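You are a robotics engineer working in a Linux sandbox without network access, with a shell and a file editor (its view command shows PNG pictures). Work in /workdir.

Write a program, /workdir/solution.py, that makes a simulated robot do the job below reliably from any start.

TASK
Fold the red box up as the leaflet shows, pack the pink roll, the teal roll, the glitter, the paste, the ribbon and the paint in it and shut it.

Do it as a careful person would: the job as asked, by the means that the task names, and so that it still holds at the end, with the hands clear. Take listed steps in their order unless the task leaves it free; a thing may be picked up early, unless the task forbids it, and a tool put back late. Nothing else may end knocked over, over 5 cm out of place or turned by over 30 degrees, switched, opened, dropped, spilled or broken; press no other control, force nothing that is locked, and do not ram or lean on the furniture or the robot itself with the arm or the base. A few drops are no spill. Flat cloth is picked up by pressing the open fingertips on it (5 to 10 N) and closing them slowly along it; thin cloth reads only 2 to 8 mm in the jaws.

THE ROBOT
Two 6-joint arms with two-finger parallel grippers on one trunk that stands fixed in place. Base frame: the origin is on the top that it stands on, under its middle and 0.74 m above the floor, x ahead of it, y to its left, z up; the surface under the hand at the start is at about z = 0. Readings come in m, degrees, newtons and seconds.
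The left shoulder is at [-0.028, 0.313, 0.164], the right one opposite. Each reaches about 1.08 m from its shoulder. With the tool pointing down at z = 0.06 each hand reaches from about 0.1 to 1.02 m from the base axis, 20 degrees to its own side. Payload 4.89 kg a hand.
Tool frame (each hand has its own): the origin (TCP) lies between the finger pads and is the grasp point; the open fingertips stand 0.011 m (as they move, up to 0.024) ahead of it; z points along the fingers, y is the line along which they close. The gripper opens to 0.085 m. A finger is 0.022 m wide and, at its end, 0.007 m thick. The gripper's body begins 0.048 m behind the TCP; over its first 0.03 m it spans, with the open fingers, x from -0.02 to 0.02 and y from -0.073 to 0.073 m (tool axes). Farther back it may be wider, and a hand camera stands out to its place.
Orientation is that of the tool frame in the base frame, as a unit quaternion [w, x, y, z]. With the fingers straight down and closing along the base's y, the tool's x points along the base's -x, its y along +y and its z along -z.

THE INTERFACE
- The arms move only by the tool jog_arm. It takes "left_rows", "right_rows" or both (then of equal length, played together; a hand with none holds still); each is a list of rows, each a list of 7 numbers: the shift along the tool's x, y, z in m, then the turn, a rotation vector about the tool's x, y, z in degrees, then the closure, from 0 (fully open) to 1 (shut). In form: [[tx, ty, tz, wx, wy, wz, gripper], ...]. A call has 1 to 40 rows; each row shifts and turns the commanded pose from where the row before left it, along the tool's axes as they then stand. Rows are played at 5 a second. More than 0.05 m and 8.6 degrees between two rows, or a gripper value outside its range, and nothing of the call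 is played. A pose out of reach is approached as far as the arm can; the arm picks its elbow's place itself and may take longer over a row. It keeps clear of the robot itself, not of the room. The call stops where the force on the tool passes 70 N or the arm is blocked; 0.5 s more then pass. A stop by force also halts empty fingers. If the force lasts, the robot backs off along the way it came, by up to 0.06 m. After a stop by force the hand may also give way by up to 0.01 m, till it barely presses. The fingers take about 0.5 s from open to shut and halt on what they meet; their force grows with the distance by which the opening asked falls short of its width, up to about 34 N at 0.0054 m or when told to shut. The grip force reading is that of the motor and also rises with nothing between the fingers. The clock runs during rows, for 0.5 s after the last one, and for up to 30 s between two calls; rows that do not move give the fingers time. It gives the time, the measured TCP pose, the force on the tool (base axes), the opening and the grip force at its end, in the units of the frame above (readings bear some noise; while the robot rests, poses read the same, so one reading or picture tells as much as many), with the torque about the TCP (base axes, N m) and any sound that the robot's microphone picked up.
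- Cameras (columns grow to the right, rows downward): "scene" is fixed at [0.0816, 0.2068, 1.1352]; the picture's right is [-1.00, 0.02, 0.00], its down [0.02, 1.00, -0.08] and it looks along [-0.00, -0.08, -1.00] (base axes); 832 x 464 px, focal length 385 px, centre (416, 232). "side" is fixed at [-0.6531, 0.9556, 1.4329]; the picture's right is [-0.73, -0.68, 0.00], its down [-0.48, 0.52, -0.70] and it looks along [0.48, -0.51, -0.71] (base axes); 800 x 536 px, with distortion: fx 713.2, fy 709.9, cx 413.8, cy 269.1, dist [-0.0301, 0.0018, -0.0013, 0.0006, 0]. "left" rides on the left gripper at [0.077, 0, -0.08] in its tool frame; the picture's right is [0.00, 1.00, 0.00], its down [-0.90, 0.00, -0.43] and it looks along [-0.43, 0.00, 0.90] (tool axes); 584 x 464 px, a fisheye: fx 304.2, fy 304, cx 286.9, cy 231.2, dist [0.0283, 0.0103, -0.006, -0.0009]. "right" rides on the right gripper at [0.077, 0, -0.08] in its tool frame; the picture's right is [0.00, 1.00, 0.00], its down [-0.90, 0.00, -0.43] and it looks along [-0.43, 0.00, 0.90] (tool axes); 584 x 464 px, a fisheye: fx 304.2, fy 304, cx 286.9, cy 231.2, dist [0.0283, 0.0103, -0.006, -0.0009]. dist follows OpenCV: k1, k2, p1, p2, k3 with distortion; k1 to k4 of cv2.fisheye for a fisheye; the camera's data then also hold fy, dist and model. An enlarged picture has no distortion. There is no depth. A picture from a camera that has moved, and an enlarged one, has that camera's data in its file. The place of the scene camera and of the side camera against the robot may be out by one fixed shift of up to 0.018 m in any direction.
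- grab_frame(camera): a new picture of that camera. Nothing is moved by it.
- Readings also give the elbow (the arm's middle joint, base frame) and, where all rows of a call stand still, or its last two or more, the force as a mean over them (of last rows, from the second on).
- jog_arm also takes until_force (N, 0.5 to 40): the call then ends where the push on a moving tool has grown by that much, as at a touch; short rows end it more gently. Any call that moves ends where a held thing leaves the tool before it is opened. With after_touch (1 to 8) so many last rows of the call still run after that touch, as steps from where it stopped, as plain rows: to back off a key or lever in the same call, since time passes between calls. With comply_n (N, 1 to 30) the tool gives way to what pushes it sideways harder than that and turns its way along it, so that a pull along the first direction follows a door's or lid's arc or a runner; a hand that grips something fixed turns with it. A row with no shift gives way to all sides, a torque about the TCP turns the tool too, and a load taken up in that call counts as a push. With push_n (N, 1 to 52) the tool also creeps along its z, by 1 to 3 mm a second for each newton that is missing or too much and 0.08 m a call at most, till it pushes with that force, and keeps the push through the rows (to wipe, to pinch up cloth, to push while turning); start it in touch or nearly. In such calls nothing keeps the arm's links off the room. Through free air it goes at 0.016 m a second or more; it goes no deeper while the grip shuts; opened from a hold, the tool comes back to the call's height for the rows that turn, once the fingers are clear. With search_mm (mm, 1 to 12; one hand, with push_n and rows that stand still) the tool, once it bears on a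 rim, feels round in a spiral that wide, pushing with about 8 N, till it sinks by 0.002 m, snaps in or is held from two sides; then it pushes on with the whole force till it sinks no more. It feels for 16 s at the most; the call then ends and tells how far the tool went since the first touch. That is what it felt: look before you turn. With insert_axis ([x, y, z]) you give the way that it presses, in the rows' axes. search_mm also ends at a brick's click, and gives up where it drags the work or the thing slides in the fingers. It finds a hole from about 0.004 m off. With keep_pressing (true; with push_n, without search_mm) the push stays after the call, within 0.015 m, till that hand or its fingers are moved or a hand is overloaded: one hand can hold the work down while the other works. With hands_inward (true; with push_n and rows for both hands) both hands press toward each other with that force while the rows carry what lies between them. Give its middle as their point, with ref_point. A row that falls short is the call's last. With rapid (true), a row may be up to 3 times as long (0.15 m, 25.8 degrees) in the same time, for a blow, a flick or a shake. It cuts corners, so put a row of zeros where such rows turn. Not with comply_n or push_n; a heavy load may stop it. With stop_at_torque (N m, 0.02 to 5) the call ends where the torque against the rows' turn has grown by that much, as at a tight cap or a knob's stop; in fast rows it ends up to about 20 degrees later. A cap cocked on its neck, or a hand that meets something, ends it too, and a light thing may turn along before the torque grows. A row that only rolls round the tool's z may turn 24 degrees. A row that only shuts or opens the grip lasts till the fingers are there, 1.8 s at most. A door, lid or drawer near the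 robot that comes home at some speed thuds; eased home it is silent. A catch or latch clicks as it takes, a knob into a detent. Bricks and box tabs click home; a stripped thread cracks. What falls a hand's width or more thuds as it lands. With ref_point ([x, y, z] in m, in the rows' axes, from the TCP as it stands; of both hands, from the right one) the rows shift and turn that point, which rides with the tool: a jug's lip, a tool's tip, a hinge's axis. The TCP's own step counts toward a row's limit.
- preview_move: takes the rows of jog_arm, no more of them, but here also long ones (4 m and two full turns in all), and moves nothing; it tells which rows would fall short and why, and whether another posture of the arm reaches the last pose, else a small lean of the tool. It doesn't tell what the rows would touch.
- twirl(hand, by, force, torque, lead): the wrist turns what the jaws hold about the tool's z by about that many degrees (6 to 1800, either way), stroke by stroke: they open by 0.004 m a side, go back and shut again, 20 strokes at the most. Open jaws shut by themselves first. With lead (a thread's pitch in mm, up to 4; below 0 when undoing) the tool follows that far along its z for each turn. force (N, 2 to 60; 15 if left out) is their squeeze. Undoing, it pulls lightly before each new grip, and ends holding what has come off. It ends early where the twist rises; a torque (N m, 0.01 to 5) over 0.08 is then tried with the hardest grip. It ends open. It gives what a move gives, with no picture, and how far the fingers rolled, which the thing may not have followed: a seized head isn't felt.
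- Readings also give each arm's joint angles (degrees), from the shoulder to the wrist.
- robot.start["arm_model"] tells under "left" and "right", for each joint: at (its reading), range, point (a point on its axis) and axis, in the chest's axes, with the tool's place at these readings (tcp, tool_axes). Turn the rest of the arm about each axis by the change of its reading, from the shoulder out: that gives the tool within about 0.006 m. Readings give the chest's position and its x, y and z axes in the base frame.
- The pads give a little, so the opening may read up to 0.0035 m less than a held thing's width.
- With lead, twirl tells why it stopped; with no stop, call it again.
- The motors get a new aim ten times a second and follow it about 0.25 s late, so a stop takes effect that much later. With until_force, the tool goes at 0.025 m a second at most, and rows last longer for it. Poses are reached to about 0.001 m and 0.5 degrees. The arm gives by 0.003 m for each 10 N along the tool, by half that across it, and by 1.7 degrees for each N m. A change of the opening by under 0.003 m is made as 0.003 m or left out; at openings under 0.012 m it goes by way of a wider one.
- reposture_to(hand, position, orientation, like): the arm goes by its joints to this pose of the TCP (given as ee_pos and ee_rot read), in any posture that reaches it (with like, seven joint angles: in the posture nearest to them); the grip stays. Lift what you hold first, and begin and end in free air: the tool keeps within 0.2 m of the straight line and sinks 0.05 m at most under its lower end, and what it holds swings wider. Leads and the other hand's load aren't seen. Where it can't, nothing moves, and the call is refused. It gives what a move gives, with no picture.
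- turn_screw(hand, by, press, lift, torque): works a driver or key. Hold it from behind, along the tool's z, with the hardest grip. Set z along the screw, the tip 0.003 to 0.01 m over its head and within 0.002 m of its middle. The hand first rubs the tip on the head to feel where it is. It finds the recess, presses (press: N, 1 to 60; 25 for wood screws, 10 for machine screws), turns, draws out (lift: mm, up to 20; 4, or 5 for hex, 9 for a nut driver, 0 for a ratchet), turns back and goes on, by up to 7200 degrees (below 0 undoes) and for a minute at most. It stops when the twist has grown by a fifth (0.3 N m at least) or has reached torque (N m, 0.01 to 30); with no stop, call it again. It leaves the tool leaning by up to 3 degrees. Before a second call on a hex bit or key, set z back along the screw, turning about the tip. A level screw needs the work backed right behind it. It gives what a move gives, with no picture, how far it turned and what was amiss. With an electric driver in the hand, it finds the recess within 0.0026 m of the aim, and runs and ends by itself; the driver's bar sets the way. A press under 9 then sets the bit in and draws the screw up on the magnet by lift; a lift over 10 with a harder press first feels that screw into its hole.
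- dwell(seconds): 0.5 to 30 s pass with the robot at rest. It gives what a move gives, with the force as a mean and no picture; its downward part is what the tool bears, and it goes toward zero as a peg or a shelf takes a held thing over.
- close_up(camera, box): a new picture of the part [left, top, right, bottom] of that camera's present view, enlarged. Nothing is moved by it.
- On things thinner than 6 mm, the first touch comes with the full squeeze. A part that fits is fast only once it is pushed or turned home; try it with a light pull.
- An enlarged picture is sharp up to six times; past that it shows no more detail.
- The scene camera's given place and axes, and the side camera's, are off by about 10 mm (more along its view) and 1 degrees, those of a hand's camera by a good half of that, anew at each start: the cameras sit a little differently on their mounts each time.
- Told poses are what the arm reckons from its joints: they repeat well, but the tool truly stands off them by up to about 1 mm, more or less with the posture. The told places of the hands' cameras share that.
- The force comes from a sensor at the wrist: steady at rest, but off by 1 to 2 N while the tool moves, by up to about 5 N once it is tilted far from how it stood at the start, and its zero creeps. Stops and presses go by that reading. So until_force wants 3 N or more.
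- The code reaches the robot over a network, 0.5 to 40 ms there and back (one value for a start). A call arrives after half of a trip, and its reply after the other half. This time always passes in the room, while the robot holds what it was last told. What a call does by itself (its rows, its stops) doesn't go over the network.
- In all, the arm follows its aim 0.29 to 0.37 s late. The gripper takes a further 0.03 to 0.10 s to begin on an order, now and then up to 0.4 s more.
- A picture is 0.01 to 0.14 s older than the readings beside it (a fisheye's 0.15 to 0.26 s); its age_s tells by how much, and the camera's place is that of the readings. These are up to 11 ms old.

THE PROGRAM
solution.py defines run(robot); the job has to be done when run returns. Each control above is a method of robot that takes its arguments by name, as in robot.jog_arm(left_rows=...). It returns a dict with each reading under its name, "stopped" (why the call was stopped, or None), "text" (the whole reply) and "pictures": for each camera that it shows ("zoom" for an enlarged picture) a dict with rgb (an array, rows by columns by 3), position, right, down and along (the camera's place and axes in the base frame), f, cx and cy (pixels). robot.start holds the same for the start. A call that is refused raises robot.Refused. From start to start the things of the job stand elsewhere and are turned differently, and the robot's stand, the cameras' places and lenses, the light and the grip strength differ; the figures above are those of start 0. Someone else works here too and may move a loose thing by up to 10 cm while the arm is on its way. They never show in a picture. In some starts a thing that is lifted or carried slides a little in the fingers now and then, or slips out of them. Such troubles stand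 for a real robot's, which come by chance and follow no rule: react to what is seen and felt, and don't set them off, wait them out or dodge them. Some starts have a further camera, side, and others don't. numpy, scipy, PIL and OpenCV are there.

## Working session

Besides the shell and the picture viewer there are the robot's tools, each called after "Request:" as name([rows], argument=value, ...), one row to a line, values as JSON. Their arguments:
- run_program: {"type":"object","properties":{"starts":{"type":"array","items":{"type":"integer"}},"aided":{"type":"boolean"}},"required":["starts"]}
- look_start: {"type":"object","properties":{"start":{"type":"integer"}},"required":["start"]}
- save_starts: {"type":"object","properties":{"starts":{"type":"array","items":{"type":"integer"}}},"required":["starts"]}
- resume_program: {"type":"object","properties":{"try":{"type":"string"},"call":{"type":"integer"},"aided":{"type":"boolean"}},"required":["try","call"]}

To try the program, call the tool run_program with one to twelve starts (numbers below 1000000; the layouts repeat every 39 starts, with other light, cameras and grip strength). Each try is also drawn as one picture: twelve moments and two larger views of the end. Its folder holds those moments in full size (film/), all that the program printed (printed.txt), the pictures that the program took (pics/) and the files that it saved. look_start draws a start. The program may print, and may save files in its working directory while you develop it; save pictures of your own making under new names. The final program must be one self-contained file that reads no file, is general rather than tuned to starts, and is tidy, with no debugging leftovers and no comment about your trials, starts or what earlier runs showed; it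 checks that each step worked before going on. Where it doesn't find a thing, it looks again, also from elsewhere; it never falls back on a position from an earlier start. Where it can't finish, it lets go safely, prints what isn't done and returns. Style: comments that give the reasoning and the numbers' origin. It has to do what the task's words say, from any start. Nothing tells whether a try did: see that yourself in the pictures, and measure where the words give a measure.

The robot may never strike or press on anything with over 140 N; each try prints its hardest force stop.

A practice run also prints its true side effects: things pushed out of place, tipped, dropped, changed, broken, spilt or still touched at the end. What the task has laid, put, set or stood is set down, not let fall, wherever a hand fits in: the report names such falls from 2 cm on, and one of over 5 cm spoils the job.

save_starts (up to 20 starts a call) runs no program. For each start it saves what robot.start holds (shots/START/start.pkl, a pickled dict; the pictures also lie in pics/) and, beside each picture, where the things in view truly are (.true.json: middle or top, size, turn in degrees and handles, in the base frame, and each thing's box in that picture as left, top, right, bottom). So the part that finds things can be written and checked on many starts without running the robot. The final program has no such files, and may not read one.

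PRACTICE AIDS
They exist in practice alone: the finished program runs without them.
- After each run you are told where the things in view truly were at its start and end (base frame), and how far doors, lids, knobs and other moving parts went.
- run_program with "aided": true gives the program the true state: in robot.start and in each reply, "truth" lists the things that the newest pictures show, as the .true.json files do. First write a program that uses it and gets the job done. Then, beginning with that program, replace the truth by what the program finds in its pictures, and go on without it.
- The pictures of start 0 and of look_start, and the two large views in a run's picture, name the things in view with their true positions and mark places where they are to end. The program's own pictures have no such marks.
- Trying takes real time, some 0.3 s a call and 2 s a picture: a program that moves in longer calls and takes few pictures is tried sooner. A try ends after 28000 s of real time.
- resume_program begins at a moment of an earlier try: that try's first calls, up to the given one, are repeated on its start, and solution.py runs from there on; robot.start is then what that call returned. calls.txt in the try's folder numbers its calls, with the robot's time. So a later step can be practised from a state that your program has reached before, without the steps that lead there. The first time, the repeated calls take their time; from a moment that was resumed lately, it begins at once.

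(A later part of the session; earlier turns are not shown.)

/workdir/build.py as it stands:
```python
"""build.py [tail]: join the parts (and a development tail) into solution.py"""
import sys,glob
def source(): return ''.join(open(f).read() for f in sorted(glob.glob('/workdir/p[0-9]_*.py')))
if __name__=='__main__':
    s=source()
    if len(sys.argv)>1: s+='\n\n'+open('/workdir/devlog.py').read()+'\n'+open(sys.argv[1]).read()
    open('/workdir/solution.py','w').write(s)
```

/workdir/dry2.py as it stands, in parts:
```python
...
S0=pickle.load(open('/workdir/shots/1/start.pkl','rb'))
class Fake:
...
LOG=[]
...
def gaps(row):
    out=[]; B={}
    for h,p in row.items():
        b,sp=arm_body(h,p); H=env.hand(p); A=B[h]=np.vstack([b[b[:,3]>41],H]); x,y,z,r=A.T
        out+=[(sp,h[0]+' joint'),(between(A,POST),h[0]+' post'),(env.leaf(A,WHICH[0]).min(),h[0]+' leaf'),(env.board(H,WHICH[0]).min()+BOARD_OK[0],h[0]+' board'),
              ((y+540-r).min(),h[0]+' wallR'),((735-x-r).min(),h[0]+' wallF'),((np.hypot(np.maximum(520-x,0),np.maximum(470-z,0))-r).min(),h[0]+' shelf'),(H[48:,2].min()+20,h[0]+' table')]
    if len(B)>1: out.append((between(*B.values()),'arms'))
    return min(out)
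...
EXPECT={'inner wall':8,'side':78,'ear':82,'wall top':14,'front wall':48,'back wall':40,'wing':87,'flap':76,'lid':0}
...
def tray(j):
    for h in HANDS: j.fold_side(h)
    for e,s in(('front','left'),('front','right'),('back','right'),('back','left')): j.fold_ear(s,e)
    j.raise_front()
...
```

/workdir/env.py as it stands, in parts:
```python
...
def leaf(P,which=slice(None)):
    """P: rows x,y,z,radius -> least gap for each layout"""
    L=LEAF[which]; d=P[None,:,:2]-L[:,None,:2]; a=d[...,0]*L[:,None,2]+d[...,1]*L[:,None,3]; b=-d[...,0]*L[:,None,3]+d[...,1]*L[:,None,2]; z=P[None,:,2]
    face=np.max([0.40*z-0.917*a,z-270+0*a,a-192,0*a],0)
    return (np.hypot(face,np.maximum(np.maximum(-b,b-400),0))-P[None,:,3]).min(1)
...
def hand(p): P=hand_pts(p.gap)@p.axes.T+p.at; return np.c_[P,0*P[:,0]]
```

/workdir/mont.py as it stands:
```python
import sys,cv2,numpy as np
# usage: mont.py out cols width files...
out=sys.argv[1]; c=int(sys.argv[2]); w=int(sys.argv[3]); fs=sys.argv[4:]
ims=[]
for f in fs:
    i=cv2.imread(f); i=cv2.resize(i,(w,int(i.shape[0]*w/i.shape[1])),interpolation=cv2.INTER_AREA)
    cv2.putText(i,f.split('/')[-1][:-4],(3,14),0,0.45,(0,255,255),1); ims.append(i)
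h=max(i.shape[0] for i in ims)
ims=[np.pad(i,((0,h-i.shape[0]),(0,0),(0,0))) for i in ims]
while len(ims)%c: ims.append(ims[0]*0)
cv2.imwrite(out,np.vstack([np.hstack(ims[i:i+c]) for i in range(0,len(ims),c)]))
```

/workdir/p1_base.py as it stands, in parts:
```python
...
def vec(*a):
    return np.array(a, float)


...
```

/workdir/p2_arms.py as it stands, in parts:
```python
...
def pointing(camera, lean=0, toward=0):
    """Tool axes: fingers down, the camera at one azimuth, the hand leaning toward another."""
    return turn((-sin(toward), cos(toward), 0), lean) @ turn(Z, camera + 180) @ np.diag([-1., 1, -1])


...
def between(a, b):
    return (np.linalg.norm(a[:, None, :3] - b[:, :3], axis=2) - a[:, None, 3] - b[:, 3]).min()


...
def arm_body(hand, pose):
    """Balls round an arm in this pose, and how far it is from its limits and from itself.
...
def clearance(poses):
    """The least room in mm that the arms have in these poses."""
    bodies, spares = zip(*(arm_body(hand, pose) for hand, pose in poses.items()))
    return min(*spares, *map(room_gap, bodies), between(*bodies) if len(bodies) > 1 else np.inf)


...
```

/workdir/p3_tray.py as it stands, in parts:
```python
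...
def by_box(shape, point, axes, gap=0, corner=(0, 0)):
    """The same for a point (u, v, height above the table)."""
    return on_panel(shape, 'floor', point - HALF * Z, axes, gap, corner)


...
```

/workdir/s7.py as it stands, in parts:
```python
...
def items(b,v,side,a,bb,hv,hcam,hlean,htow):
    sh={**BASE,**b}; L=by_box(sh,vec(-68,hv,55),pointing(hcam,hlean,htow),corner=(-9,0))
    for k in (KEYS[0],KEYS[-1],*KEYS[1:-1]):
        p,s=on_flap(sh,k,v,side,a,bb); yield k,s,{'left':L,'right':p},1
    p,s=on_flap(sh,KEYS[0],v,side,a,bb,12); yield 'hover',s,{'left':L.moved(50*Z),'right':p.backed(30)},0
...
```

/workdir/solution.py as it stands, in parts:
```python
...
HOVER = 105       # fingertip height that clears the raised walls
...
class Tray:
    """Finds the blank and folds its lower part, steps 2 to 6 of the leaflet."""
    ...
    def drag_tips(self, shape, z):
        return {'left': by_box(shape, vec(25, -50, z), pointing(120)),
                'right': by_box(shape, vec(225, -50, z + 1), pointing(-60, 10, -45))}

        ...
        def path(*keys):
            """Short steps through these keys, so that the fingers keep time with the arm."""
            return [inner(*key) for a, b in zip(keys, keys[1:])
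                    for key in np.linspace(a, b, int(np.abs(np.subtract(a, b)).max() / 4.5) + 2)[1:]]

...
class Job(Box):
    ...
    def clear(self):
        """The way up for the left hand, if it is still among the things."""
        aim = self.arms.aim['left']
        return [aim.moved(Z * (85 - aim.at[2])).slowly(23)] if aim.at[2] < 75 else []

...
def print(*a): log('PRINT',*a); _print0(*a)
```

Request:
run_program(starts=[13,14,15,16], aided=true)

```text
start 13: the program ran to its end; ended at 600 s after 309 calls; force stops 0; side effects: none; picture: runs/049_start13/film.png
truly, at the start (base frame, m): red box middle [0.173, 0.078, 0.002], turned -106.0 degrees; roll middle [0.056, -0.154, 0.017], turned -82.0 degrees; red box inside top [0.175, 0.077, 0.003], turned -106.0 degrees; roll middle [0.067, -0.229, 0.017], turned -82.0 degrees; glitter middle [0.127, -0.144, 0.018], turned -82.0 degrees; paste middle [0.138, -0.219, 0.018], turned -82.0 degrees; ribbon middle [0.199, -0.134, 0.017], turned -82.0 degrees; paint middle [0.209, -0.209, 0.017], turned -82.0 degrees; red box lid middle [0.355, 0.026, 0.002], turned to 0.0 degrees (shut 90.0, open 0.0); red box lid flap middle [0.44, 0.003, 0.002], turned to 0.0 degrees (shut 90.0, open 0.0); red box right lid wing middle [0.331, -0.072, 0.002], turned to 0.0 degrees (shut 90.0, open 0.0); red box left lid wing middle [0.386, 0.123, 0.002], turned to 0.0 degrees (shut 90.0, open 0.0); red box back wall middle [0.267, 0.051, 0.002], turned to -0.0 degrees (shut 90.0, open 0.0); board of kit goods middle [0.133, -0.181, 0.004], turned -82.0 degrees; red box right back ear middle [0.236, -0.056, 0.002], turned to 0.0 degrees (shut 90.0, open 0.0); red box left back ear middle [0.297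, 0.159, 0.002], turned to 0.0 degrees (shut 90.0, open 0.0)
truly, at the end (base frame, m): red box middle [0.261, 0.058, 0.002], turned -98.0 degrees; roll middle [0.274, 0.114, 0.012], turned -121.0 degrees; red box inside top [0.262, 0.058, 0.003], turned -98.0 degrees; roll middle [0.258, 0.002, 0.012], turned -59.0 degrees; glitter middle [0.23, 0.092, 0.013], turned -74.0 degrees; paste middle [0.223, 0.036, 0.013], turned 80.0 degrees; ribbon middle [0.199, -0.134, 0.017], turned -82.0 degrees; paint middle [0.209, -0.209, 0.017], turned -82.0 degrees; red box lid middle [0.421, 0.036, 0.077], turned to 4.4 degrees (shut 90.0, open 0.0); red box left lid wing middle [0.422, 0.12, 0.094], turned to 85.6 degrees (shut 90.0, open 0.0); red box right lid wing middle [0.399, -0.045, 0.094], turned to 85.5 degrees (shut 90.0, open 0.0); red box lid flap middle [0.467, 0.03, 0.142], turned to 55.0 degrees (shut 90.0, open 0.0); red box left back ear middle [0.339, 0.106, 0.028], turned to 84.3 degrees (shut 90.0, open 0.0); red box right back ear middle [0.323, -0.01, 0.028], turned to 84.2 degrees (shut 90.0, open 0.0); red box back wall middle [0.352, 0.045, 0.017], turned to 37.5 degrees (shut 90.0, open 0.0); red box wall top middle [0.193, 0.067, 0.053], turned to 77.7 degrees (shut 90.0, open 0.0)
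truly, parts that move: red box lid turns from 90 (shut) to 0 (open) degrees: 0 at the start, -0.4 to 6.7 on the way, 4.4 at the end; red box lid flap turns from 90 (shut) to 0 (open) degrees: 0 at the start, -22.1 to 97.4 on the way, 55 at the end; red box right lid wing turns from 90 (shut) to 0 (open) degrees: 0 at the start, -0.2 to 148.8 on the way, 85.5 at the end; red box left lid wing turns from 90 (shut) to 0 (open) degrees: 0 at the start, 0 to 148.6 on the way, 85.6 at the end; red box back wall turns from 90 (shut) to 0 (open) degrees: -0 at the start, -0 to 37.9 on the way, 37.5 at the end; red box right back ear turns from 90 (shut) to 0 (open) degrees: 0 at the start, -12.4 to 143.2 on the way, 84.2 at the end; red box left back ear turns from 90 (shut) to 0 (open) degrees: 0 at the start, -0.3 to 144.6 on the way, 84.3 at the end; red box right side turns from 90 (shut) to 0 (open) degrees: -0 at the start, -0 to 140.6 on the way, 88.6 at the end
trying again: there is no room for the arms
Not done: packing the paste (it did not work in 8 tries), nor packing the ribbon, packing the paint, packing the pink roll, packing the teal roll, packing the glitter, packing the paste, shutting the lid

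start 14: the program ran to its end; ended at 273 s after 128 calls; force stops 0; side effects: kit box right front ear is still touched; picture: runs/049_start14/film.png
truly, at the start (base frame, m): red box middle [0.17, 0.096, 0.002], turned -84.0 degrees; roll middle [0.064, -0.144, 0.017], turned -90.0 degrees; red box inside top [0.172, 0.097, 0.003], turned -84.0 degrees; roll middle [0.065, -0.22, 0.017], turned -90.0 degrees; glitter middle [0.136, -0.143, 0.018], turned -90.0 degrees; paste middle [0.137, -0.219, 0.018], turned -90.0 degrees; ribbon middle [0.208, -0.143, 0.017], turned -90.0 degrees; paint middle [0.209, -0.219, 0.017], turned -90.0 degrees; red box right lid wing middle [0.372, 0.015, 0.002], turned to 0.0 degrees (shut 90.0, open 0.0); red box right back ear middle [0.278, -0.005, 0.002], turned to 0.0 degrees (shut 90.0, open 0.0); crimper leaflet middle [0.634, -0.15, 0.633], turned -90.0 degrees; red box lid middle [0.358, 0.116, 0.002], turned to 0.0 degrees (shut 90.0, open 0.0); red box lid flap middle [0.445, 0.124, 0.002], turned to 0.0 degrees (shut 90.0, open 0.0); red box back wall middle [0.267, 0.106, 0.002], turned to -0.0 degrees (shut 90.0, open 0.0); red box right side middle [0.181, -0.015, 0.002], turned to -0.0 degrees (shut 90.0, open 0.0); red box left lid wing middle [0.351, 0.217, 0.002], turned to 0.0 degrees (shut 90.0, open 0.0)
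truly, at the end (base frame, m): red box middle [0.273, 0.044, 0.002], turned -98.0 degrees; roll middle [0.064, -0.144, 0.017], turned -90.0 degrees; red box inside top [0.275, 0.043, 0.003], turned -98.0 degrees; roll middle [0.065, -0.22, 0.017], turned -90.0 degrees; glitter middle [0.136, -0.143, 0.018], turned -90.0 degrees; paste middle [0.137, -0.219, 0.018], turned -90.0 degrees; ribbon middle [0.208, -0.143, 0.017], turned -90.0 degrees; paint middle [0.209, -0.219, 0.017], turned -90.0 degrees; red box right front ear middle [0.191, -0.003, 0.027], turned to 77.6 degrees (shut 90.0, open 0.0); red box left front ear middle [0.208, 0.116, 0.032], turned to 77.5 degrees (shut 90.0, open 0.0); red box front wall middle [0.178, 0.057, 0.008], turned to 14.5 degrees (shut 90.0, open 0.0); red box inner wall middle [0.146, 0.062, 0.042], turned to 59.1 degrees (shut 90.0, open 0.0); red box wall top middle [0.15, 0.061, 0.016], turned to 12.3 degrees (shut 90.0, open 0.0); red box right side middle [0.261, -0.042, 0.027], turned to 89.2 degrees (shut 90.0, open 0.0); red box left side middle [0.286, 0.134, 0.027], turned to 79.9 degrees (shut 90.0, open 0.0); red box right back ear middle [0.337, -0.025, 0.027], turned to 80.2 degrees (shut 90.0, open 0.0)
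truly, parts that move: red box right lid wing turns from 90 (shut) to 0 (open) degrees: 0 at the start, 0 to 0.2 on the way, 0.2 at the end; red box right back ear turns from 90 (shut) to 0 (open) degrees: 0 at the start, -12.8 to 142.3 on the way, 80.2 at the end; red box lid turns from 90 (shut) to 0 (open) degrees: 0 at the start, -0.1 to 0 on the way, -0 at the end; red box lid flap turns from 90 (shut) to 0 (open) degrees: 0 at the start, 0 to 0.2 on the way, 0.2 at the end; red box back wall turns from 90 (shut) to 0 (open) degrees: -0 at the start, -0 to 0.2 on the way, 0.1 at the end; red box right side turns from 90 (shut) to 0 (open) degrees: -0 at the start, -0 to 140.8 on the way, 89.2 at the end; red box left lid wing turns from 90 (shut) to 0 (open) degrees: 0 at the start, 0 to 0.5 on the way, 0.5 at the end; red box right front ear turns from 90 (shut) to 0 (open) degrees: -0 at the start, -12.9 to 141.5 on the way, 77.6 at the end
trying again: an arm was stopped: stopped in row 29 (left hand): the held thing left the tool; the commanded pose is now the measured one
trying again: the card is not under the finger
trying again: there is no room for the arms
trying again: there is no room for the arms
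Not done: locking the front wall (it did not work in 4 tries), nor folding the right wing, folding the left wing, folding the flap, packing the pink roll, packing the teal roll, packing the glitter, packing the paste, packing the ribbon, packing the paint, shutting the lid
The hands could not be drawn back: there is no room for the arms

start 15: the program ran to its end; ended at 572 s after 283 calls; force stops 0; side effects: none; picture: runs/049_start15/film.png
truly, at the start (base frame, m): red box middle [0.151, 0.084, 0.002], turned -103.0 degrees; roll middle [0.078, -0.143, 0.017], turned -95.0 degrees; red box inside top [0.153, 0.084, 0.003], turned -103.0 degrees; roll middle [0.072, -0.219, 0.017], turned -95.0 degrees; glitter middle [0.15, -0.149, 0.018], turned -95.0 degrees; paste middle [0.144, -0.224, 0.018], turned -95.0 degrees; ribbon middle [0.222, -0.154, 0.017], turned -95.0 degrees; paint middle [0.216, -0.23, 0.017], turned -95.0 degrees; red box lid flap middle [0.421, 0.024, 0.002], turned to 0.0 degrees (shut 90.0, open 0.0); red box right lid wing middle [0.316, -0.057, 0.002], turned to 0.0 degrees (shut 90.0, open 0.0); red box lid middle [0.335, 0.043, 0.002], turned to 0.0 degrees (shut 90.0, open 0.0); red box right back ear middle [0.221, -0.046, 0.002], turned to 0.0 degrees (shut 90.0, open 0.0); red box back wall middle [0.246, 0.063, 0.002], turned to -0.0 degrees (shut 90.0, open 0.0); red box left lid wing middle [0.361, 0.141, 0.002], turned to 0.0 degrees (shut 90.0, open 0.0); red box left back ear middle [0.27, 0.172, 0.002], turned to 0.0 degrees (shut 90.0, open 0.0); red box right side middle [0.126, -0.025, 0.002], turned to -0.0 degrees (shut 90.0, open 0.0)
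truly, at the end (base frame, m): red box middle [0.262, 0.061, 0.002], turned -98.0 degrees; roll middle [0.274, 0.117, 0.012], turned -118.0 degrees; red box inside top [0.264, 0.061, 0.003], turned -98.0 degrees; roll middle [0.258, 0.005, 0.012], turned -73.0 degrees; glitter middle [0.231, 0.097, 0.013], turned -88.0 degrees; paste middle [0.225, 0.04, 0.013], turned 62.0 degrees; ribbon middle [0.222, -0.154, 0.017], turned -95.0 degrees; paint middle [0.216, -0.23, 0.017], turned -95.0 degrees; red box lid middle [0.423, 0.038, 0.076], turned to 7.4 degrees (shut 90.0, open 0.0); red box left lid wing middle [0.424, 0.122, 0.092], turned to 85.7 degrees (shut 90.0, open 0.0); red box right lid wing middle [0.4, -0.044, 0.092], turned to 83.2 degrees (shut 90.0, open 0.0); red box lid flap middle [0.468, 0.032, 0.142], turned to 54.9 degrees (shut 90.0, open 0.0); red box left back ear middle [0.341, 0.109, 0.028], turned to 84.2 degrees (shut 90.0, open 0.0); red box right back ear middle [0.324, -0.007, 0.028], turned to 84.2 degrees (shut 90.0, open 0.0); red box back wall middle [0.354, 0.048, 0.016], turned to 35.2 degrees (shut 90.0, open 0.0); red box wall top middle [0.194, 0.071, 0.053], turned to 82.1 degrees (shut 90.0, open 0.0)
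truly, parts that move: red box lid flap turns from 90 (shut) to 0 (open) degrees: 0 at the start, -20.8 to 97.2 on the way, 54.9 at the end; red box right lid wing turns from 90 (shut) to 0 (open) degrees: 0 at the start, -2.1 to 144.3 on the way, 83.2 at the end; red box lid turns from 90 (shut) to 0 (open) degrees: 0 at the start, -0.1 to 10 on the way, 7.4 at the end; red box right back ear turns from 90 (shut) to 0 (open) degrees: 0 at the start, -14.2 to 144.4 on the way, 84.2 at the end; red box back wall turns from 90 (shut) to 0 (open) degrees: -0 at the start, -0 to 35.2 on the way, 35.2 at the end; red box left lid wing turns from 90 (shut) to 0 (open) degrees: 0 at the start, 0 to 148.6 on the way, 85.7 at the end; red box left back ear turns from 90 (shut) to 0 (open) degrees: 0 at the start, -0.6 to 143.3 on the way, 84.2 at the end; red box right side turns from 90 (shut) to 0 (open) degrees: -0 at the start, -0 to 141.4 on the way, 88.9 at the end
Not done: packing the paste (it did not work in 8 tries), nor packing the ribbon, packing the paint, packing the pink roll, packing the teal roll, packing the glitter, packing the paste, shutting the lid

start 16: the program ran to its end; ended at 201 s after 101 calls; force stops 0; side effects: none; picture: runs/049_start16/film.png
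truly, at the start (base frame, m): red box middle [0.154, 0.094, 0.002], turned -83.0 degrees; roll middle [0.071, -0.129, 0.017], turned -103.0 degrees; red box inside top [0.156, 0.094, 0.003], turned -83.0 degrees; roll middle [0.054, -0.203, 0.017], turned -103.0 degrees; glitter middle [0.141, -0.145, 0.018], turned -103.0 degrees; paste middle [0.124, -0.219, 0.018], turned -103.0 degrees; ribbon middle [0.211, -0.162, 0.017], turned -103.0 degrees; paint middle [0.194, -0.236, 0.017], turned -103.0 degrees; crimper leaflet middle [0.634, -0.15, 0.633], turned -90.0 degrees; red box right lid wing middle [0.357, 0.016, 0.002], turned to 0.0 degrees (shut 90.0, open 0.0); red box right back ear middle [0.263, -0.006, 0.002], turned to 0.0 degrees (shut 90.0, open 0.0); red box lid middle [0.342, 0.116, 0.002], turned to 0.0 degrees (shut 90.0, open 0.0); red box lid flap middle [0.429, 0.126, 0.002], turned to 0.0 degrees (shut 90.0, open 0.0); red box back wall middle [0.25, 0.105, 0.002], turned to -0.0 degrees (shut 90.0, open 0.0); red box right side middle [0.167, -0.018, 0.002], turned to -0.0 degrees (shut 90.0, open 0.0); red box left lid wing middle [0.333, 0.217, 0.002], turned to 0.0 degrees (shut 90.0, open 0.0)
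truly, at the end (base frame, m): red box middle [0.267, 0.051, 0.002], turned -98.0 degrees; roll middle [0.071, -0.129, 0.017], turned -103.0 degrees; red box inside top [0.269, 0.051, 0.003], turned -98.0 degrees; roll middle [0.054, -0.203, 0.017], turned -103.0 degrees; glitter middle [0.141, -0.145, 0.018], turned -103.0 degrees; paste middle [0.124, -0.219, 0.018], turned -103.0 degrees; ribbon middle [0.211, -0.162, 0.017], turned -103.0 degrees; paint middle [0.194, -0.236, 0.017], turned -103.0 degrees; red box right front ear middle [0.186, -0.001, 0.031], turned to 78.8 degrees (shut 90.0, open 0.0); red box left back ear middle [0.376, 0.131, 0.026], turned to -0.6 degrees (shut 90.0, open 0.0); red box left front ear middle [0.203, 0.126, 0.034], turned to 78.4 degrees (shut 90.0, open 0.0); red box right side middle [0.256, -0.038, 0.027], turned to 81.4 degrees (shut 90.0, open 0.0); red box front wall middle [0.171, 0.064, 0.002], turned to 0.0 degrees (shut 90.0, open 0.0); red box left side middle [0.28, 0.144, 0.026], turned to 74.4 degrees (shut 90.0, open 0.0); red box wall top middle [0.142, 0.068, 0.002], turned to 1.0 degrees (shut 90.0, open 0.0); red box right back ear middle [0.331, -0.02, 0.031], turned to 80.7 degrees (shut 90.0, open 0.0)
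truly, parts that move: red box right lid wing turns from 90 (shut) to 0 (open) degrees: 0 at the start, 0 to 0.2 on the way, 0.2 at the end; red box right back ear turns from 90 (shut) to 0 (open) degrees: 0 at the start, -13.3 to 142.4 on the way, 80.7 at the end; red box lid turns from 90 (shut) to 0 (open) degrees: 0 at the start, -0.1 to 0 on the way, -0.1 at the end; red box lid flap turns from 90 (shut) to 0 (open) degrees: 0 at the start, 0 to 0.2 on the way, 0.2 at the end; red box back wall turns from 90 (shut) to 0 (open) degrees: -0 at the start, -0 to 0.2 on the way, 0 at the end; red box right side turns from 90 (shut) to 0 (open) degrees: -0 at the start, -0 to 141 on the way, 81.4 at the end; red box left lid wing turns from 90 (shut) to 0 (open) degrees: 0 at the start, 0 to 0 on the way, 0 at the end; red box left back ear turns from 90 (shut) to 0 (open) degrees: 0 at the start, -0.6 to 0 on the way, -0.6 at the end
trying again: there is no room for the arms
trying again: there is no room for the arms
trying again: there is no room for the arms
trying again: there is no room for the arms
Not done: folding the left back ear (it did not work in 4 tries), nor locking the front wall, folding the right wing, folding the left wing, folding the flap, packing the pink roll, packing the teal roll, packing the glitter, packing the paste, packing the ribbon, packing the paint, shutting the lid
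```

```bash
cd /workdir; sh_() { sed 's/ \(Rb\|Lb\|Lf\|Rf\|F\|T\|I\|Ls\|Rs\)=[0-9]*\(\[[0-9]*\]\)\?//g' | cut -c1-190; }; grep -n "FIND\|PRINT" runs/049_start13/log.txt | sed -n 18,70p | cut -c1-120; echo; tail -14 runs/049_start16/log.txt | cut -c1-200; echo; tail -42 runs/049_start14/log.txt | cut -c1-220
```

```text
212:   FIND paste 0.01 None true ['(224.0 37.0 13.0)']
213:   FIND pink roll 0.99 (274.6 115.8 3.0 0.0) true ['(274.0 115.0 12.0)', '(258.0 3.0 12.0)']
214:   FIND teal roll 1.00 (258.7 2.9 3.0 0.0) true ['(274.0 115.0 12.0)', '(258.0 3.0 12.0)']
215:   FIND glitter 1.00 (231.1 93.3 3.0 0.0) true ['(231.0 93.0 13.0)']
217:   FIND paste 1.00 (223.9 37.1 3.0 0.0) true ['(224.0 37.0 13.0)']
219:   FIND paste 1.00 (224.8 36.6 3.0 0.0) true ['(224.0 37.0 13.0)']
225:   FIND paste 0.01 None true ['(223.0 36.0 13.0)']
226:   FIND pink roll 0.99 (274.0 115.5 3.0 0.0) true ['(274.0 115.0 12.0)', '(258.0 2.0 12.0)']
227:   FIND teal roll 1.00 (258.6 2.7 3.0 0.0) true ['(274.0 115.0 12.0)', '(258.0 2.0 12.0)']
228:   FIND glitter 1.00 (231.0 93.5 3.0 0.0) true ['(231.0 93.0 13.0)']
230:   FIND paste 1.00 (223.4 36.6 3.0 0.0) true ['(223.0 36.0 13.0)']
232:   FIND paste 1.00 (223.2 37.2 3.0 0.0) true ['(223.0 36.0 13.0)']
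238:   FIND paste 0.01 None true ['(224.0 35.0 13.0)']
239:   FIND pink roll 0.99 (274.1 115.1 3.0 0.0) true ['(274.0 115.0 12.0)', '(258.0 2.0 12.0)']
240:   FIND teal roll 1.00 (258.2 2.7 3.0 0.0) true ['(274.0 115.0 12.0)', '(258.0 2.0 12.0)']
241:   FIND glitter 1.00 (231.1 93.0 3.0 0.0) true ['(231.0 93.0 13.0)']
243:   FIND paste 1.00 (224.4 35.1 3.0 0.0) true ['(224.0 35.0 13.0)']
245:   FIND paste 0.99 (224.5 35.2 3.0 0.0) true ['(224.0 35.0 13.0)']
251:   FIND paste 0.01 None true ['(224.0 36.0 13.0)']
252:   FIND pink roll 0.99 (274.0 115.5 3.0 0.0) true ['(274.0 115.0 12.0)', '(258.0 2.0 12.0)']
253:   FIND teal roll 1.00 (258.1 3.1 3.0 0.0) true ['(274.0 115.0 12.0)', '(258.0 2.0 12.0)']
254:   FIND glitter 1.00 (231.0 93.4 3.0 0.0) true ['(231.0 93.0 13.0)']
256:   FIND paste 1.00 (223.4 36.6 3.0 0.0) true ['(224.0 36.0 13.0)']
258:   FIND paste 1.00 (224.3 36.7 3.0 0.0) true ['(224.0 36.0 13.0)']
264:   FIND paste 0.01 None true ['(223.0 36.0 13.0)']
265:   FIND pink roll 0.99 (274.4 115.5 3.0 0.0) true ['(274.0 115.0 12.0)', '(258.0 2.0 12.0)']
266:   FIND teal roll 1.00 (258.5 2.7 3.0 0.0) true ['(274.0 115.0 12.0)', '(258.0 2.0 12.0)']
267:   FIND glitter 1.00 (230.9 93.1 3.0 0.0) true ['(231.0 93.0 13.0)']
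269:   FIND paste 1.00 (223.4 36.1 3.0 0.0) true ['(223.0 36.0 13.0)']
271:   FIND paste 1.00 (223.8 36.2 3.0 0.0) true ['(223.0 36.0 13.0)']
277:   FIND paste 0.01 None true ['(223.0 36.0 13.0)']
278:   FIND pink roll 0.99 (274.0 115.3 3.0 0.0) true ['(274.0 114.0 12.0)', '(258.0 2.0 12.0)']
279:   FIND teal roll 1.00 (258.1 2.9 3.0 0.0) true ['(274.0 114.0 12.0)', '(258.0 2.0 12.0)']
280:   FIND glitter 1.00 (230.9 93.2 3.0 0.0) true ['(231.0 92.0 13.0)']
282:   FIND paste 1.00 (223.4 36.6 3.0 0.0) true ['(223.0 36.0 13.0)']
284:   FIND paste 1.00 (223.8 36.7 3.0 0.0) true ['(223.0 36.0 13.0)']
290:   FIND paste 0.01 None true ['(223.0 35.0 13.0)']
291:   FIND pink roll 0.99 (273.9 115.0 3.0 0.0) true ['(274.0 114.0 12.0)', '(258.0 2.0 12.0)']
292:   FIND teal roll 1.00 (258.9 2.2 3.0 0.0) true ['(274.0 114.0 12.0)', '(258.0 2.0 12.0)']
293:   FIND glitter 1.00 (230.8 92.6 3.0 0.0) true ['(230.0 92.0 13.0)']
295:   FIND paste 1.00 (223.4 35.1 3.0 0.0) true ['(223.0 35.0 13.0)']
297:   FIND paste 1.00 (223.3 35.1 3.0 0.0) true ['(223.0 35.0 13.0)']
303:   FIND paste 0.01 None true ['(223.0 36.0 13.0)']
304:   FIND pink roll 0.99 (273.8 115.0 3.0 0.0) true ['(274.0 114.0 12.0)', '(258.0 2.0 12.0)']
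305:   FIND teal roll 1.00 (258.4 2.1 3.0 0.0) true ['(274.0 114.0 12.0)', '(258.0 2.0 12.0)']
306:   FIND glitter 1.00 (230.8 92.5 3.0 0.0) true ['(230.0 92.0 13.0)']
307:PRINT Not done: packing the paste (it did not work in 8 tries), nor packing the ribbon, packing the paint, packing t

#89 173s withdraw:584 l(-45.0 -16.4 158.1) F(1.4 -0.1 -1.0) w0.0 | r(96.4 127.8 165.8) F(0.1 0.4 0.1) w0.0  
#90 178s survey:569 l(4.8 -29.2 229.7) F(0.4 -0.5 -0.8) w85.0 | r(217.3 -286.1 217.2) F(0.2 0.6 0.0) w0.0  
  #91 LOOK survey:572 ok 185 0.00 267.5 52.3 -7.0 [267 51 -8] Ls=73[74] Rs=81[81] Rb=92[81] Lb=0[-1] Rf=80[79] Lf=84[78]
#92 184s fold_ear:748 l(-27.2 -24.6 110.9) F(0.7 -0.7 -0.1) w0.0 | r(98.4 126.1 116.5) F(0.2 -0.1 0.3) w0.0  
  #94 LOOK fold_ear:748 ok 261 0.00 269.1 50.4 -7.0 [267 51 -8] Ls=73[74] Rs=81[81] Rb=92[81] Rf=80[79] Lf=84[78]
PRINT trying again: there is no room for the arms
#95 187s withdraw:584 l(-45.7 -16.9 157.5) F(0.6 -0.3 -0.2) w0.0 | r(96.7 127.8 165.6) F(-0.1 0.1 -0.3) w0.0  
#96 191s survey:569 l(5.0 -29.1 229.6) F(-0.0 0.2 -0.5) w85.0 | r(217.2 -285.9 217.0) F(-0.0 0.4 0.1) w0.0  
  #97 LOOK survey:572 ok 186 0.00 267.5 52.2 -7.0 [267 51 -8] Ls=73[74] Rs=81[81] Rb=92[81] Lb=0[-1] Rf=80[79] Lf=84[78]
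#98 198s fold_ear:748 l(-28.0 -24.5 110.8) F(0.0 -0.1 0.3) w0.0 | r(98.1 126.3 115.6) F(0.3 -0.4 0.3) w0.0  
  #100 LOOK fold_ear:748 ok 262 0.00 269.0 50.3 -7.0 [267 51 -8] Ls=73[74] Rs=81[81] Rb=92[81] Rf=80[79] Lf=84[78]
PRINT trying again: there is no room for the arms
PRINT Not done: folding the left back ear (it did not work in 4 tries), nor locking the front wall, folding the right wing, folding the left wing, folding the flap, packing the pink roll, packing the 
#101 201s withdraw:584 l(-45.4 -16.3 157.8) F(0.0 -0.4 -0.3) w0.0 | r(96.5 128.0 165.8) F(-0.1 0.3 -0.1) w0.0  

  #91 LOOK fold_ear:758 ok 220 0.00 272.1 48.0 -9.0 [274 48 -8] Ls=80[81] Rs=81[81] Rb=84[81] Lb=80[82] Rf=80[78] Lf=88[77]
#92 175s raise_front:770 l(-194.0 30.1 109.3) F(0.2 -0.5 0.2) w0.0 | r(34.7 25.5 110.7) F(0.3 0.8 1.4) w0.0  
  #94 LOOK raise_front:770 ok 171 0.03 273.1 47.2 -8.8 [274 48 -8] Ls=79[81] Rs=81[81] Rb=84[81] Lb=80[82] Rf=80 Lf=88[77]
#95 178s press:637 l(-193.3 30.2 4.9) F(0.1 -0.6 0.4) w0.0 | r(34.4 25.5 6.3) F(-5.9 -6.5 30.6) w0.0  
#96 178s raise_front:770 l(-193.2 30.2 4.9) F(0.1 -0.5 0.7) w0.0 | r(34.4 25.5 6.2) F(0.3 0.5 28.2) w0.0  
#97 180s swing_up:688 l(-193.2 30.4 0.4) F(-1.2 0.7 6.5) w0.0 | r(34.4 25.5 6.2) F(0.3 0.6 28.3) w0.0  
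#98 182s swing_up:693 l(-191.8 30.2 0.4) F(-10.8 1.3 6.4) w0.0 | r(34.5 25.5 6.2) F(0.7 0.4 28.0) w0.0  
#99 184s swing_up:696 l(-191.5 30.2 0.4) F(-13.0 -0.1 6.6) w0.0 | r(34.7 25.5 6.2) F(1.5 0.2 27.9) w0.0  
#100 186s swing_up:697 l(-177.0 30.9 36.6) F(-11.2 2.2 6.1) w0.0 | r(35.5 25.7 6.4) F(4.6 -0.5 27.2) w0.0  
#101 189s raise_front:775 l(-176.5 30.8 36.7) F(-10.8 1.8 6.1) w0.0 | r(35.6 25.7 6.4) F(4.8 -0.6 27.3) w0.0  
#102 191s raise_front:776 l(-193.5 30.5 58.6) F(-0.1 -0.3 -0.2) w0.0 | r(35.5 25.7 6.4) F(5.1 -0.6 27.2) w0.0  
  #103 LOOK raise_front:777 gauge Ls=79[81] Rs=81[81] Rb=84[81] Lb=80[82] Rf=80 Lf=88[77] T=13[4] I=0[11]
#104 193s raise_front:778 l(-193.4 30.8 7.4) F(0.4 -0.6 0.2) w0.0 | r(35.5 25.7 6.4) F(4.8 -0.6 27.5) w0.0  
#105 198s carry_up:704 l(-129.5 30.6 79.8) F(-2.1 0.1 0.6) w0.0 | r(35.5 25.7 6.4) F(4.7 -0.5 27.3) w0.0  
#106 200s raise_front:780 l(-75.6 30.6 75.6) F(-1.6 -0.3 0.4) w0.0 | r(35.4 25.7 6.4) F(4.5 -0.4 27.1) w0.0  
#107 203s raise_front:781 l(-75.8 30.6 75.6) F(-1.3 -1.1 0.4) w0.0 | r(35.4 25.8 6.4) F(4.5 -0.5 27.5) w0.0  
#108 205s raise_front:782 l(-153.3 30.6 118.9) F(0.5 -0.2 0.1) w0.0 | r(35.4 25.8 6.4) F(4.5 -0.2 27.4) w0.0  
  #109 LOOK raise_front:783 gauge Ls=79[76] Rs=81[77] Rb=84[80] Lb=80[82] Rf=80 Lf=88[78] F=49 T=13[6] I=0[12]
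#110 214s roll_front:806 l(-39.9 12.4 63.2) F(-1.7 3.8 27.5) w0.0 | r(35.2 25.7 6.4) F(3.9 -0.2 27.0) w0.0  
#111 218s roll_front:806 l(-57.4 12.3 62.4) F(0.8 -0.5 3.5) w0.0 | r(35.1 25.7 6.4) F(3.9 -0.3 27.5) w0.0  
#112 224s roll_front:808 l(-59.4 12.7 25.8) F(1.4 -0.3 2.5) w28.5 | r(35.2 25.6 7.1) F(0.6 0.7 3.5) w0.0  STOP stopped in row 29 (left hand): the held thing left the tool; the commanded pose is now the measured 
PRINT trying again: an arm was stopped: stopped in row 29 (left hand): the held thing left the tool; the commanded pose is now the measured one
#113 227s withdraw:584 l(-61.0 13.0 127.4) F(-0.2 -0.1 -0.3) w40.3 | r(53.5 25.4 127.8) F(0.2 0.5 1.3) w0.0  
#114 233s survey:569 l(1.1 -27.3 229.8) F(-0.0 0.3 -0.1) w85.0 | r(221.5 -276.7 215.2) F(0.2 -0.2 0.5) w0.0  
  #115 LOOK survey:572 ok 147 0.06 275.3 47.7 -9.2 [276 48 -9] Ls=78 Rs=80[81] Rb=84[80] Lb=80[81] Rf=80[81] Lf=88[80] F=54[52] T=20[13] I=2[62]
#116 241s roll_front:801 l(-150.5 12.0 176.0) F(0.1 0.0 0.2) w0.0 | r(35.3 24.5 110.2) F(0.4 0.4 1.2) w0.0  
  #118 LOOK roll_front:801 ok 206 0.02 276.1 48.5 -9.5 [276 48 -9] Ls=80[81] Rs=79[81] Rb=84[80] Lb=80[81] Rf=80 Lf=88[80] F=51 T=20[13] I=2[62]
#119 244s press:637 l(-151.1 12.2 71.2) F(0.1 -0.3 0.0) w0.0 | r(35.3 25.3 6.4) F(-4.9 -5.0 24.8) w0.0  
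#120 253s roll_front:806 l(-53.6 12.6 55.0) F(0.3 -0.6 -0.7) w0.0 | r(35.6 25.8 6.4) F(-4.0 -3.6 24.4) w0.0  
#121 254s roll_front:806 l(-58.3 12.4 60.9) F(0.3 -0.4 -0.1) w0.0 | r(35.7 25.8 6.4) F(-3.8 -3.6 24.4) w0.0  
#122 260s roll_front:808 l(-61.6 11.9 23.8) F(0.0 -0.6 1.3) w28.0 | r(35.8 26.3 6.6) F(-3.5 -2.8 24.2) w0.0  
#123 263s roll_front:812 l(-69.0 12.3 25.3) F(0.7 -0.3 -0.1) w0.0 | r(35.9 26.4 6.6) F(-3.2 -2.8 24.1) w0.0  
#124 268s roll_front:817 l(-69.0 12.2 25.3) F(0.2 -0.6 -0.2) w0.0 | r(-66.9 -56.3 80.1) F(0.2 -0.3 1.0) w0.0  
#125 270s press:637 l(-69.1 12.2 20.7) F(0.2 -0.5 0.7) w0.0 | r(-67.0 -54.8 53.4) F(-1.6 1.6 10.9) w0.0  
#126 271s press:644 l(-69.1 12.2 20.7) F(0.1 -0.6 0.7) w0.0 | r(-67.3 -55.3 49.2) F(-0.6 1.4 9.1) w0.0  
#127 272s press:644 l(-69.1 12.2 20.7) F(0.1 -0.4 0.8) w0.0 | r(-67.5 -54.2 48.0) F(-1.1 2.3 13.1) w0.0  
#128 273s press:644 l(-69.1 12.2 20.7) F(0.2 -0.5 0.8) w0.0 | r(-67.5 -53.4 47.4) F(-2.2 4.9 19.2) w0.0  
PRINT trying again: the card is not under the finger
PRINT trying again: there is no room for the arms
PRINT trying again: there is no room for the arms
PRINT Not done: locking the front wall (it did not work in 4 tries), nor folding the right wing, folding the left wing, folding the flap, packing the pink roll, packing the teal roll, packing the glitter, packing the pas
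PRINT The hands could not be drawn back: there is no room for the arms
```

```bash
cd /workdir && grep -n "inspect\|FIND paste" runs/049_start13/log.txt | sed -n 1,12p | cut -c1-100; ls runs/049_start13/pics | tail -12; tail -5 runs/049_start13/calls.txt | cut -c1-150; python3 mont.py /tmp/a.png 2 700 $(ls runs/049_start13/pics/*left.png | tail -1) $(ls runs/049_start15/pics/*left.png | tail -1)
cat > /tmp/t.py <<'E'
import sys,os; sys.path.insert(0,'/workdir'); os.chdir('/workdir')
from dry2 import *
Tray.gauge=lambda s,h,c,a:s.shape.update({c:EXPECT[c]})
Tray.to_bench=lambda s:None
for dx,dy,da in((0,0,0),(-5,0,1),(-10,0,0),(10,0,0),(0,10,0),(0,-10,0),(0,0,4),(0,0,-4)):
    LOG.clear(); r=Fake(S0); j=Tray(r); j.shape=dict(x=274+dx,y=50+dy,yaw=-8+da); j.arms.aim={h:p for h,p in j.drag_tips(j.shape,HOVER).items()}
    EXPECT['side']=74
    tray(j); print((dx,dy,da),[r for r in sorted(LOG,key=lambda r:r[4])[:4]])
E
python3 /tmp/t.py; grep -n "" solution.py | sed -n '725,765p' | grep "go(\|begin("
```

```text
175:   FIND paste 1.00 (139.0 -218.5 8.0 0.0) true ['(138.0 -219.0 18.0)']
184:#203 428s inspect:1114 l(0.4 -50.2 115.9) F(-0.1 0.8 -0.7) w70.5 | r(227.5 -50.0 299.6) F(-1.0 -
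192:#212 445s inspect:1114 l(1.2 -50.2 116.2) F(0.5 0.1 -0.9) w70.5 | r(228.4 -49.4 299.6) F(-1.1 -0
201:#221 462s inspect:1114 l(50.8 -0.6 115.1) F(-0.4 0.6 -0.6) w70.5 | r(227.9 -50.3 299.6) F(-1.3 -
206:   FIND paste 1.00 (138.5 -218.5 8.0 0.0) true ['(138.0 -219.0 18.0)']
211:#230 479s inspect:1114 l(51.0 -0.5 114.7) F(0.1 0.2 -0.8) w70.5 | r(227.7 -50.7 299.6) F(-1.1 -1
212:   FIND paste 0.01 None true ['(224.0 37.0 13.0)']
217:   FIND paste 1.00 (223.9 37.1 3.0 0.0) true ['(224.0 37.0 13.0)']
219:   FIND paste 1.00 (224.8 36.6 3.0 0.0) true ['(224.0 37.0 13.0)']
224:#241 496s inspect:1114 l(50.4 -0.6 114.7) F(-0.2 0.1 -0.6) w70.5 | r(227.6 -50.5 299.6) F(-0.9 -
225:   FIND paste 0.01 None true ['(223.0 36.0 13.0)']
230:   FIND paste 1.00 (223.4 36.6 3.0 0.0) true ['(223.0 36.0 13.0)']
340_left.json
340_left.png
342_left.json
342_left.png
344_left.json
344_left.png
347_left.json
347_left.png
348_right.json
348_right.png
351_left.json
351_left.png
305 591.4 s grab_frame
306 595.5 s jog_arm
307 597.2 s jog_arm
308 597.2 s grab_frame
309 600.0 s jog_arm
(0, 0, 0) [(6, 'r leaf', 'fold_ear', 748, -4), (7, 'r leaf', 'fold_ear', 748, 1), (12, 'r leaf', 'fold_ear', 754, 2), (14, 'l post', 'fold_ear', 749, 9)]
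(-5, 0, 1) [(6, 'r leaf', 'fold_ear', 748, -4), (12, 'r leaf', 'fold_ear', 754, 2), (7, 'r leaf', 'fold_ear', 748, 3), (6, 'l post', 'raise_front', 770, 5)]
(-10, 0, 0) [(9, 'r leaf', 'fold_ear', 748, -1), (5, 'l post', 'fold_ear', 749, 0), (7, 'l post', 'fold_ear', 751, 2), (15, 'r leaf', 'fold_ear', 754, 5)]
(10, 0, 0) [(3, 'r leaf', 'fold_ear', 748, -7), (4, 'r leaf', 'fold_ear', 748, -4), (9, 'r leaf', 'fold_ear', 754, -1), (15, 'r leaf', 'fold_ear', 749, 10)]
(0, 10, 0) [(-4, 'r leaf', 'fold_ear', 748, -14), (-2, 'r leaf', 'fold_ear', 748, -9), (2, 'r leaf', 'fold_ear', 754, -8), (8, 'r leaf', 'fold_ear', 749, 3)]
(0, -10, 0) [(0, 'l post', 'raise_front', 778, 1), (1, 'l post', 'raise_front', 770, 2), (1, 'l post', 'raise_front', 770, 2), (2, 'l post', 'raise_front', 774, 2)]
(0, 0, 4) [(1, 'r leaf', 'fold_ear', 748, -10), (6, 'r leaf', 'fold_ear', 754, -4), (-4, 'l post', 'raise_front', 778, -2), (2, 'r leaf', 'fold_ear', 748, -1)]
(0, 0, -4) [(11, 'r leaf', 'fold_ear', 748, 2), (9, 'l post', 'fold_ear', 749, 5), (13, 'r leaf', 'fold_ear', 748, 5), (10, 'l post', 'fold_ear', 751, 9)]
725:        self.arms.go(hand, *[face(a).slowly(12) for a in np.linspace(144, 80, 5)[1:]], peg(25, 42).slowly(15))
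748:        self.begin(hand, lambda: behind(-10, 7), holder)
749:        self.arms.go(hand, *map(behind, range(-2, 150, 10)))
751:        self.arms.go(hand, *map(behind, np.linspace(125, 60, 4)))
754:            self.arms.go(hand, beside(108, 118), beside(55, 118), beside(55, 97).slowly(6), rest=1)
755:            self.arms.go(hand, beside(55, 112).slowly(6))
```

View /tmp/a.png

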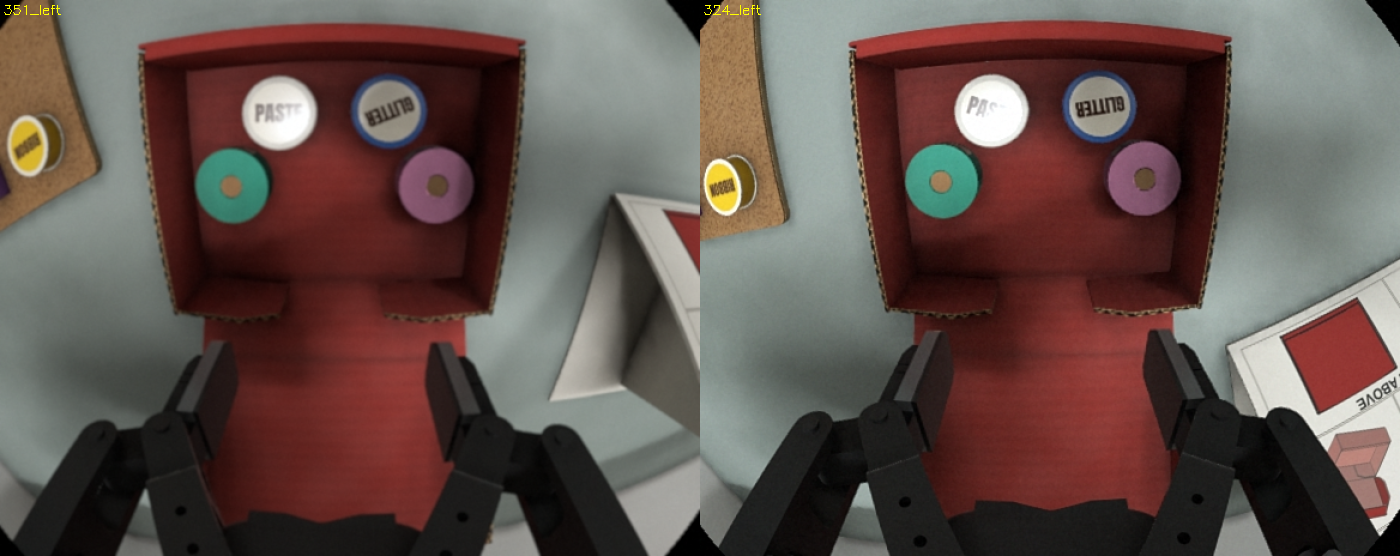

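```bash
cd /workdir && cat > /tmp/t2.py <<'E'
import sys,os; sys.path.insert(0,'/workdir'); os.chdir('/workdir')
from dry2 import *
sh=dict(x=274,y=50,yaw=-8)
for u,v,z in((104,112,22),(104,112,127),(108,118,28),(55,118,28)):
  for lean,tow in((0,0),(6,180),(12,180),(6,-90),(8,-135),(12,-135)):
    p=by_box(sh,vec(u,v,z),pointing(-90,lean,tow)); b,sp=arm_body('right',p); H=env.hand(p); A=np.vstack([b[b[:,3]>41],H]); d=[env.leaf(A[i:i+1]).min() for i in range(len(A))]; i=np.argmin(d)
    L=by_box(sh,vec(-28,-25,6),pointing(150,20,160))
    print((u,v,z),lean,tow,'guard %.0f real %.0f'%(clearance({'right':p}),d[i]),A[i].round(),'arms %.0f'%gaps({'left':L,'right':p})[0],gaps({'left':L,'right':p})[1],'%.0f'%between(b,arm_body('left',L)[0]),np.sort(env.leaf(A))[:8].round())
E
python3 /tmp/t2.py
```

```text
(104, 112, 22) 0 0 guard 9 real 18 [393. 146. 264.  43.] arms 18 r leaf 70 [18. 22. 28. 29. 30. 31. 33. 34.]
(104, 112, 22) 6 180 guard 13 real 21 [375. 149. 187.  43.] arms 21 r leaf 44 [21. 22. 26. 29. 31. 31. 31. 35.]
(104, 112, 22) 12 180 guard 16 real 22 [377. 191. 123.   0.] arms 18 arms 18 [22. 23. 25. 28. 30. 30. 33. 36.]
(104, 112, 22) 6 -90 guard 24 real 31 [397. 177. 130.   0.] arms 28 l table 64 [31. 34. 37. 39. 40. 41. 42. 43.]
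(104, 112, 22) 8 -135 guard 25 real 32 [387. 179. 129.   0.] arms 28 l table 41 [32. 33. 36. 38. 40. 41. 41. 42.]
(104, 112, 22) 12 -135 guard 31 real 38 [381. 175. 130.   0.] arms 28 l table 28 [38. 38. 38. 41. 41. 44. 46. 48.]
(104, 112, 127) 0 0 guard 14 real 20 [398. 188. 231.   0.] arms 20 r leaf 90 [20. 29. 30. 34. 35. 36. 37. 37.]
(104, 112, 127) 6 180 guard 19 real 21 [388. 190. 230.   0.] arms 21 r leaf 83 [21. 31. 32. 33. 36. 37. 38. 40.]
(104, 112, 127) 12 180 guard 25 real 23 [377. 191. 228.   0.] arms 23 r leaf 66 [23. 33. 33. 35. 37. 37. 42. 43.]
(104, 112, 127) 6 -90 guard 25 real 31 [397. 177. 235.   0.] arms 28 l table 94 [31. 39. 41. 45. 46. 47. 47. 48.]
(104, 112, 127) 8 -135 guard 29 real 32 [387. 179. 234.   0.] arms 28 l table 84 [32. 41. 42. 43. 46. 47. 49. 50.]
(104, 112, 127) 12 -135 guard 37 real 38 [381. 175. 235.   0.] arms 28 l table 70 [38. 48. 48. 48. 52. 52. 56. 56.]
(108, 118, 28) 0 0 guard 2 real 12 [397. 152. 251.  43.] arms 12 r leaf 76 [12. 16. 23. 23. 24. 25. 27. 28.]
(108, 118, 28) 6 180 guard 6 real 14 [380. 154. 193.  43.] arms 14 r leaf 50 [14. 17. 21. 24. 25. 25. 26. 29.]
(108, 118, 28) 12 180 guard 9 real 16 [382. 196. 129.   0.] arms 16 r leaf 25 [16. 17. 19. 23. 25. 25. 27. 30.]
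(108, 118, 28) 6 -90 guard 17 real 24 [402. 182. 136.   0.] arms 24 r leaf 69 [24. 29. 32. 34. 35. 36. 36. 38.]
(108, 118, 28) 8 -135 guard 18 real 25 [391. 185. 135.   0.] arms 25 r leaf 46 [25. 27. 31. 33. 35. 35. 36. 36.]
(108, 118, 28) 12 -135 guard 24 real 31 [385. 180. 136.   0.] arms 28 l table 33 [31. 32. 33. 35. 37. 39. 40. 42.]
(55, 118, 28) 0 0 guard 17 real 20 [345. 159. 232.  43.] arms 20 r leaf 32 [20. 21. 24. 26. 27. 29. 30. 30.]
(55, 118, 28) 6 180 guard 22 real 22 [328. 162. 193.  43.] arms 7 arms 7 [22. 24. 24. 28. 32. 32. 33. 33.]
(55, 118, 28) 12 180 guard 29 real 25 [329. 204. 129.   0.] arms -18 arms -18 [25. 25. 31. 32. 32. 33. 34. 39.]
(55, 118, 28) 6 -90 guard 28 real 32 [349. 190. 136.   0.] arms 26 arms 26 [32. 32. 35. 37. 38. 42. 42. 42.]
(55, 118, 28) 8 -135 guard 32 real 33 [339. 192. 135.   0.] arms 3 arms 3 [33. 34. 34. 38. 40. 42. 42. 44.]
(55, 118, 28) 12 -135 guard 40 real 39 [333. 187. 136.   0.] arms -8 arms -8 [39. 40. 40. 41. 44. 47. 48. 49.]
```

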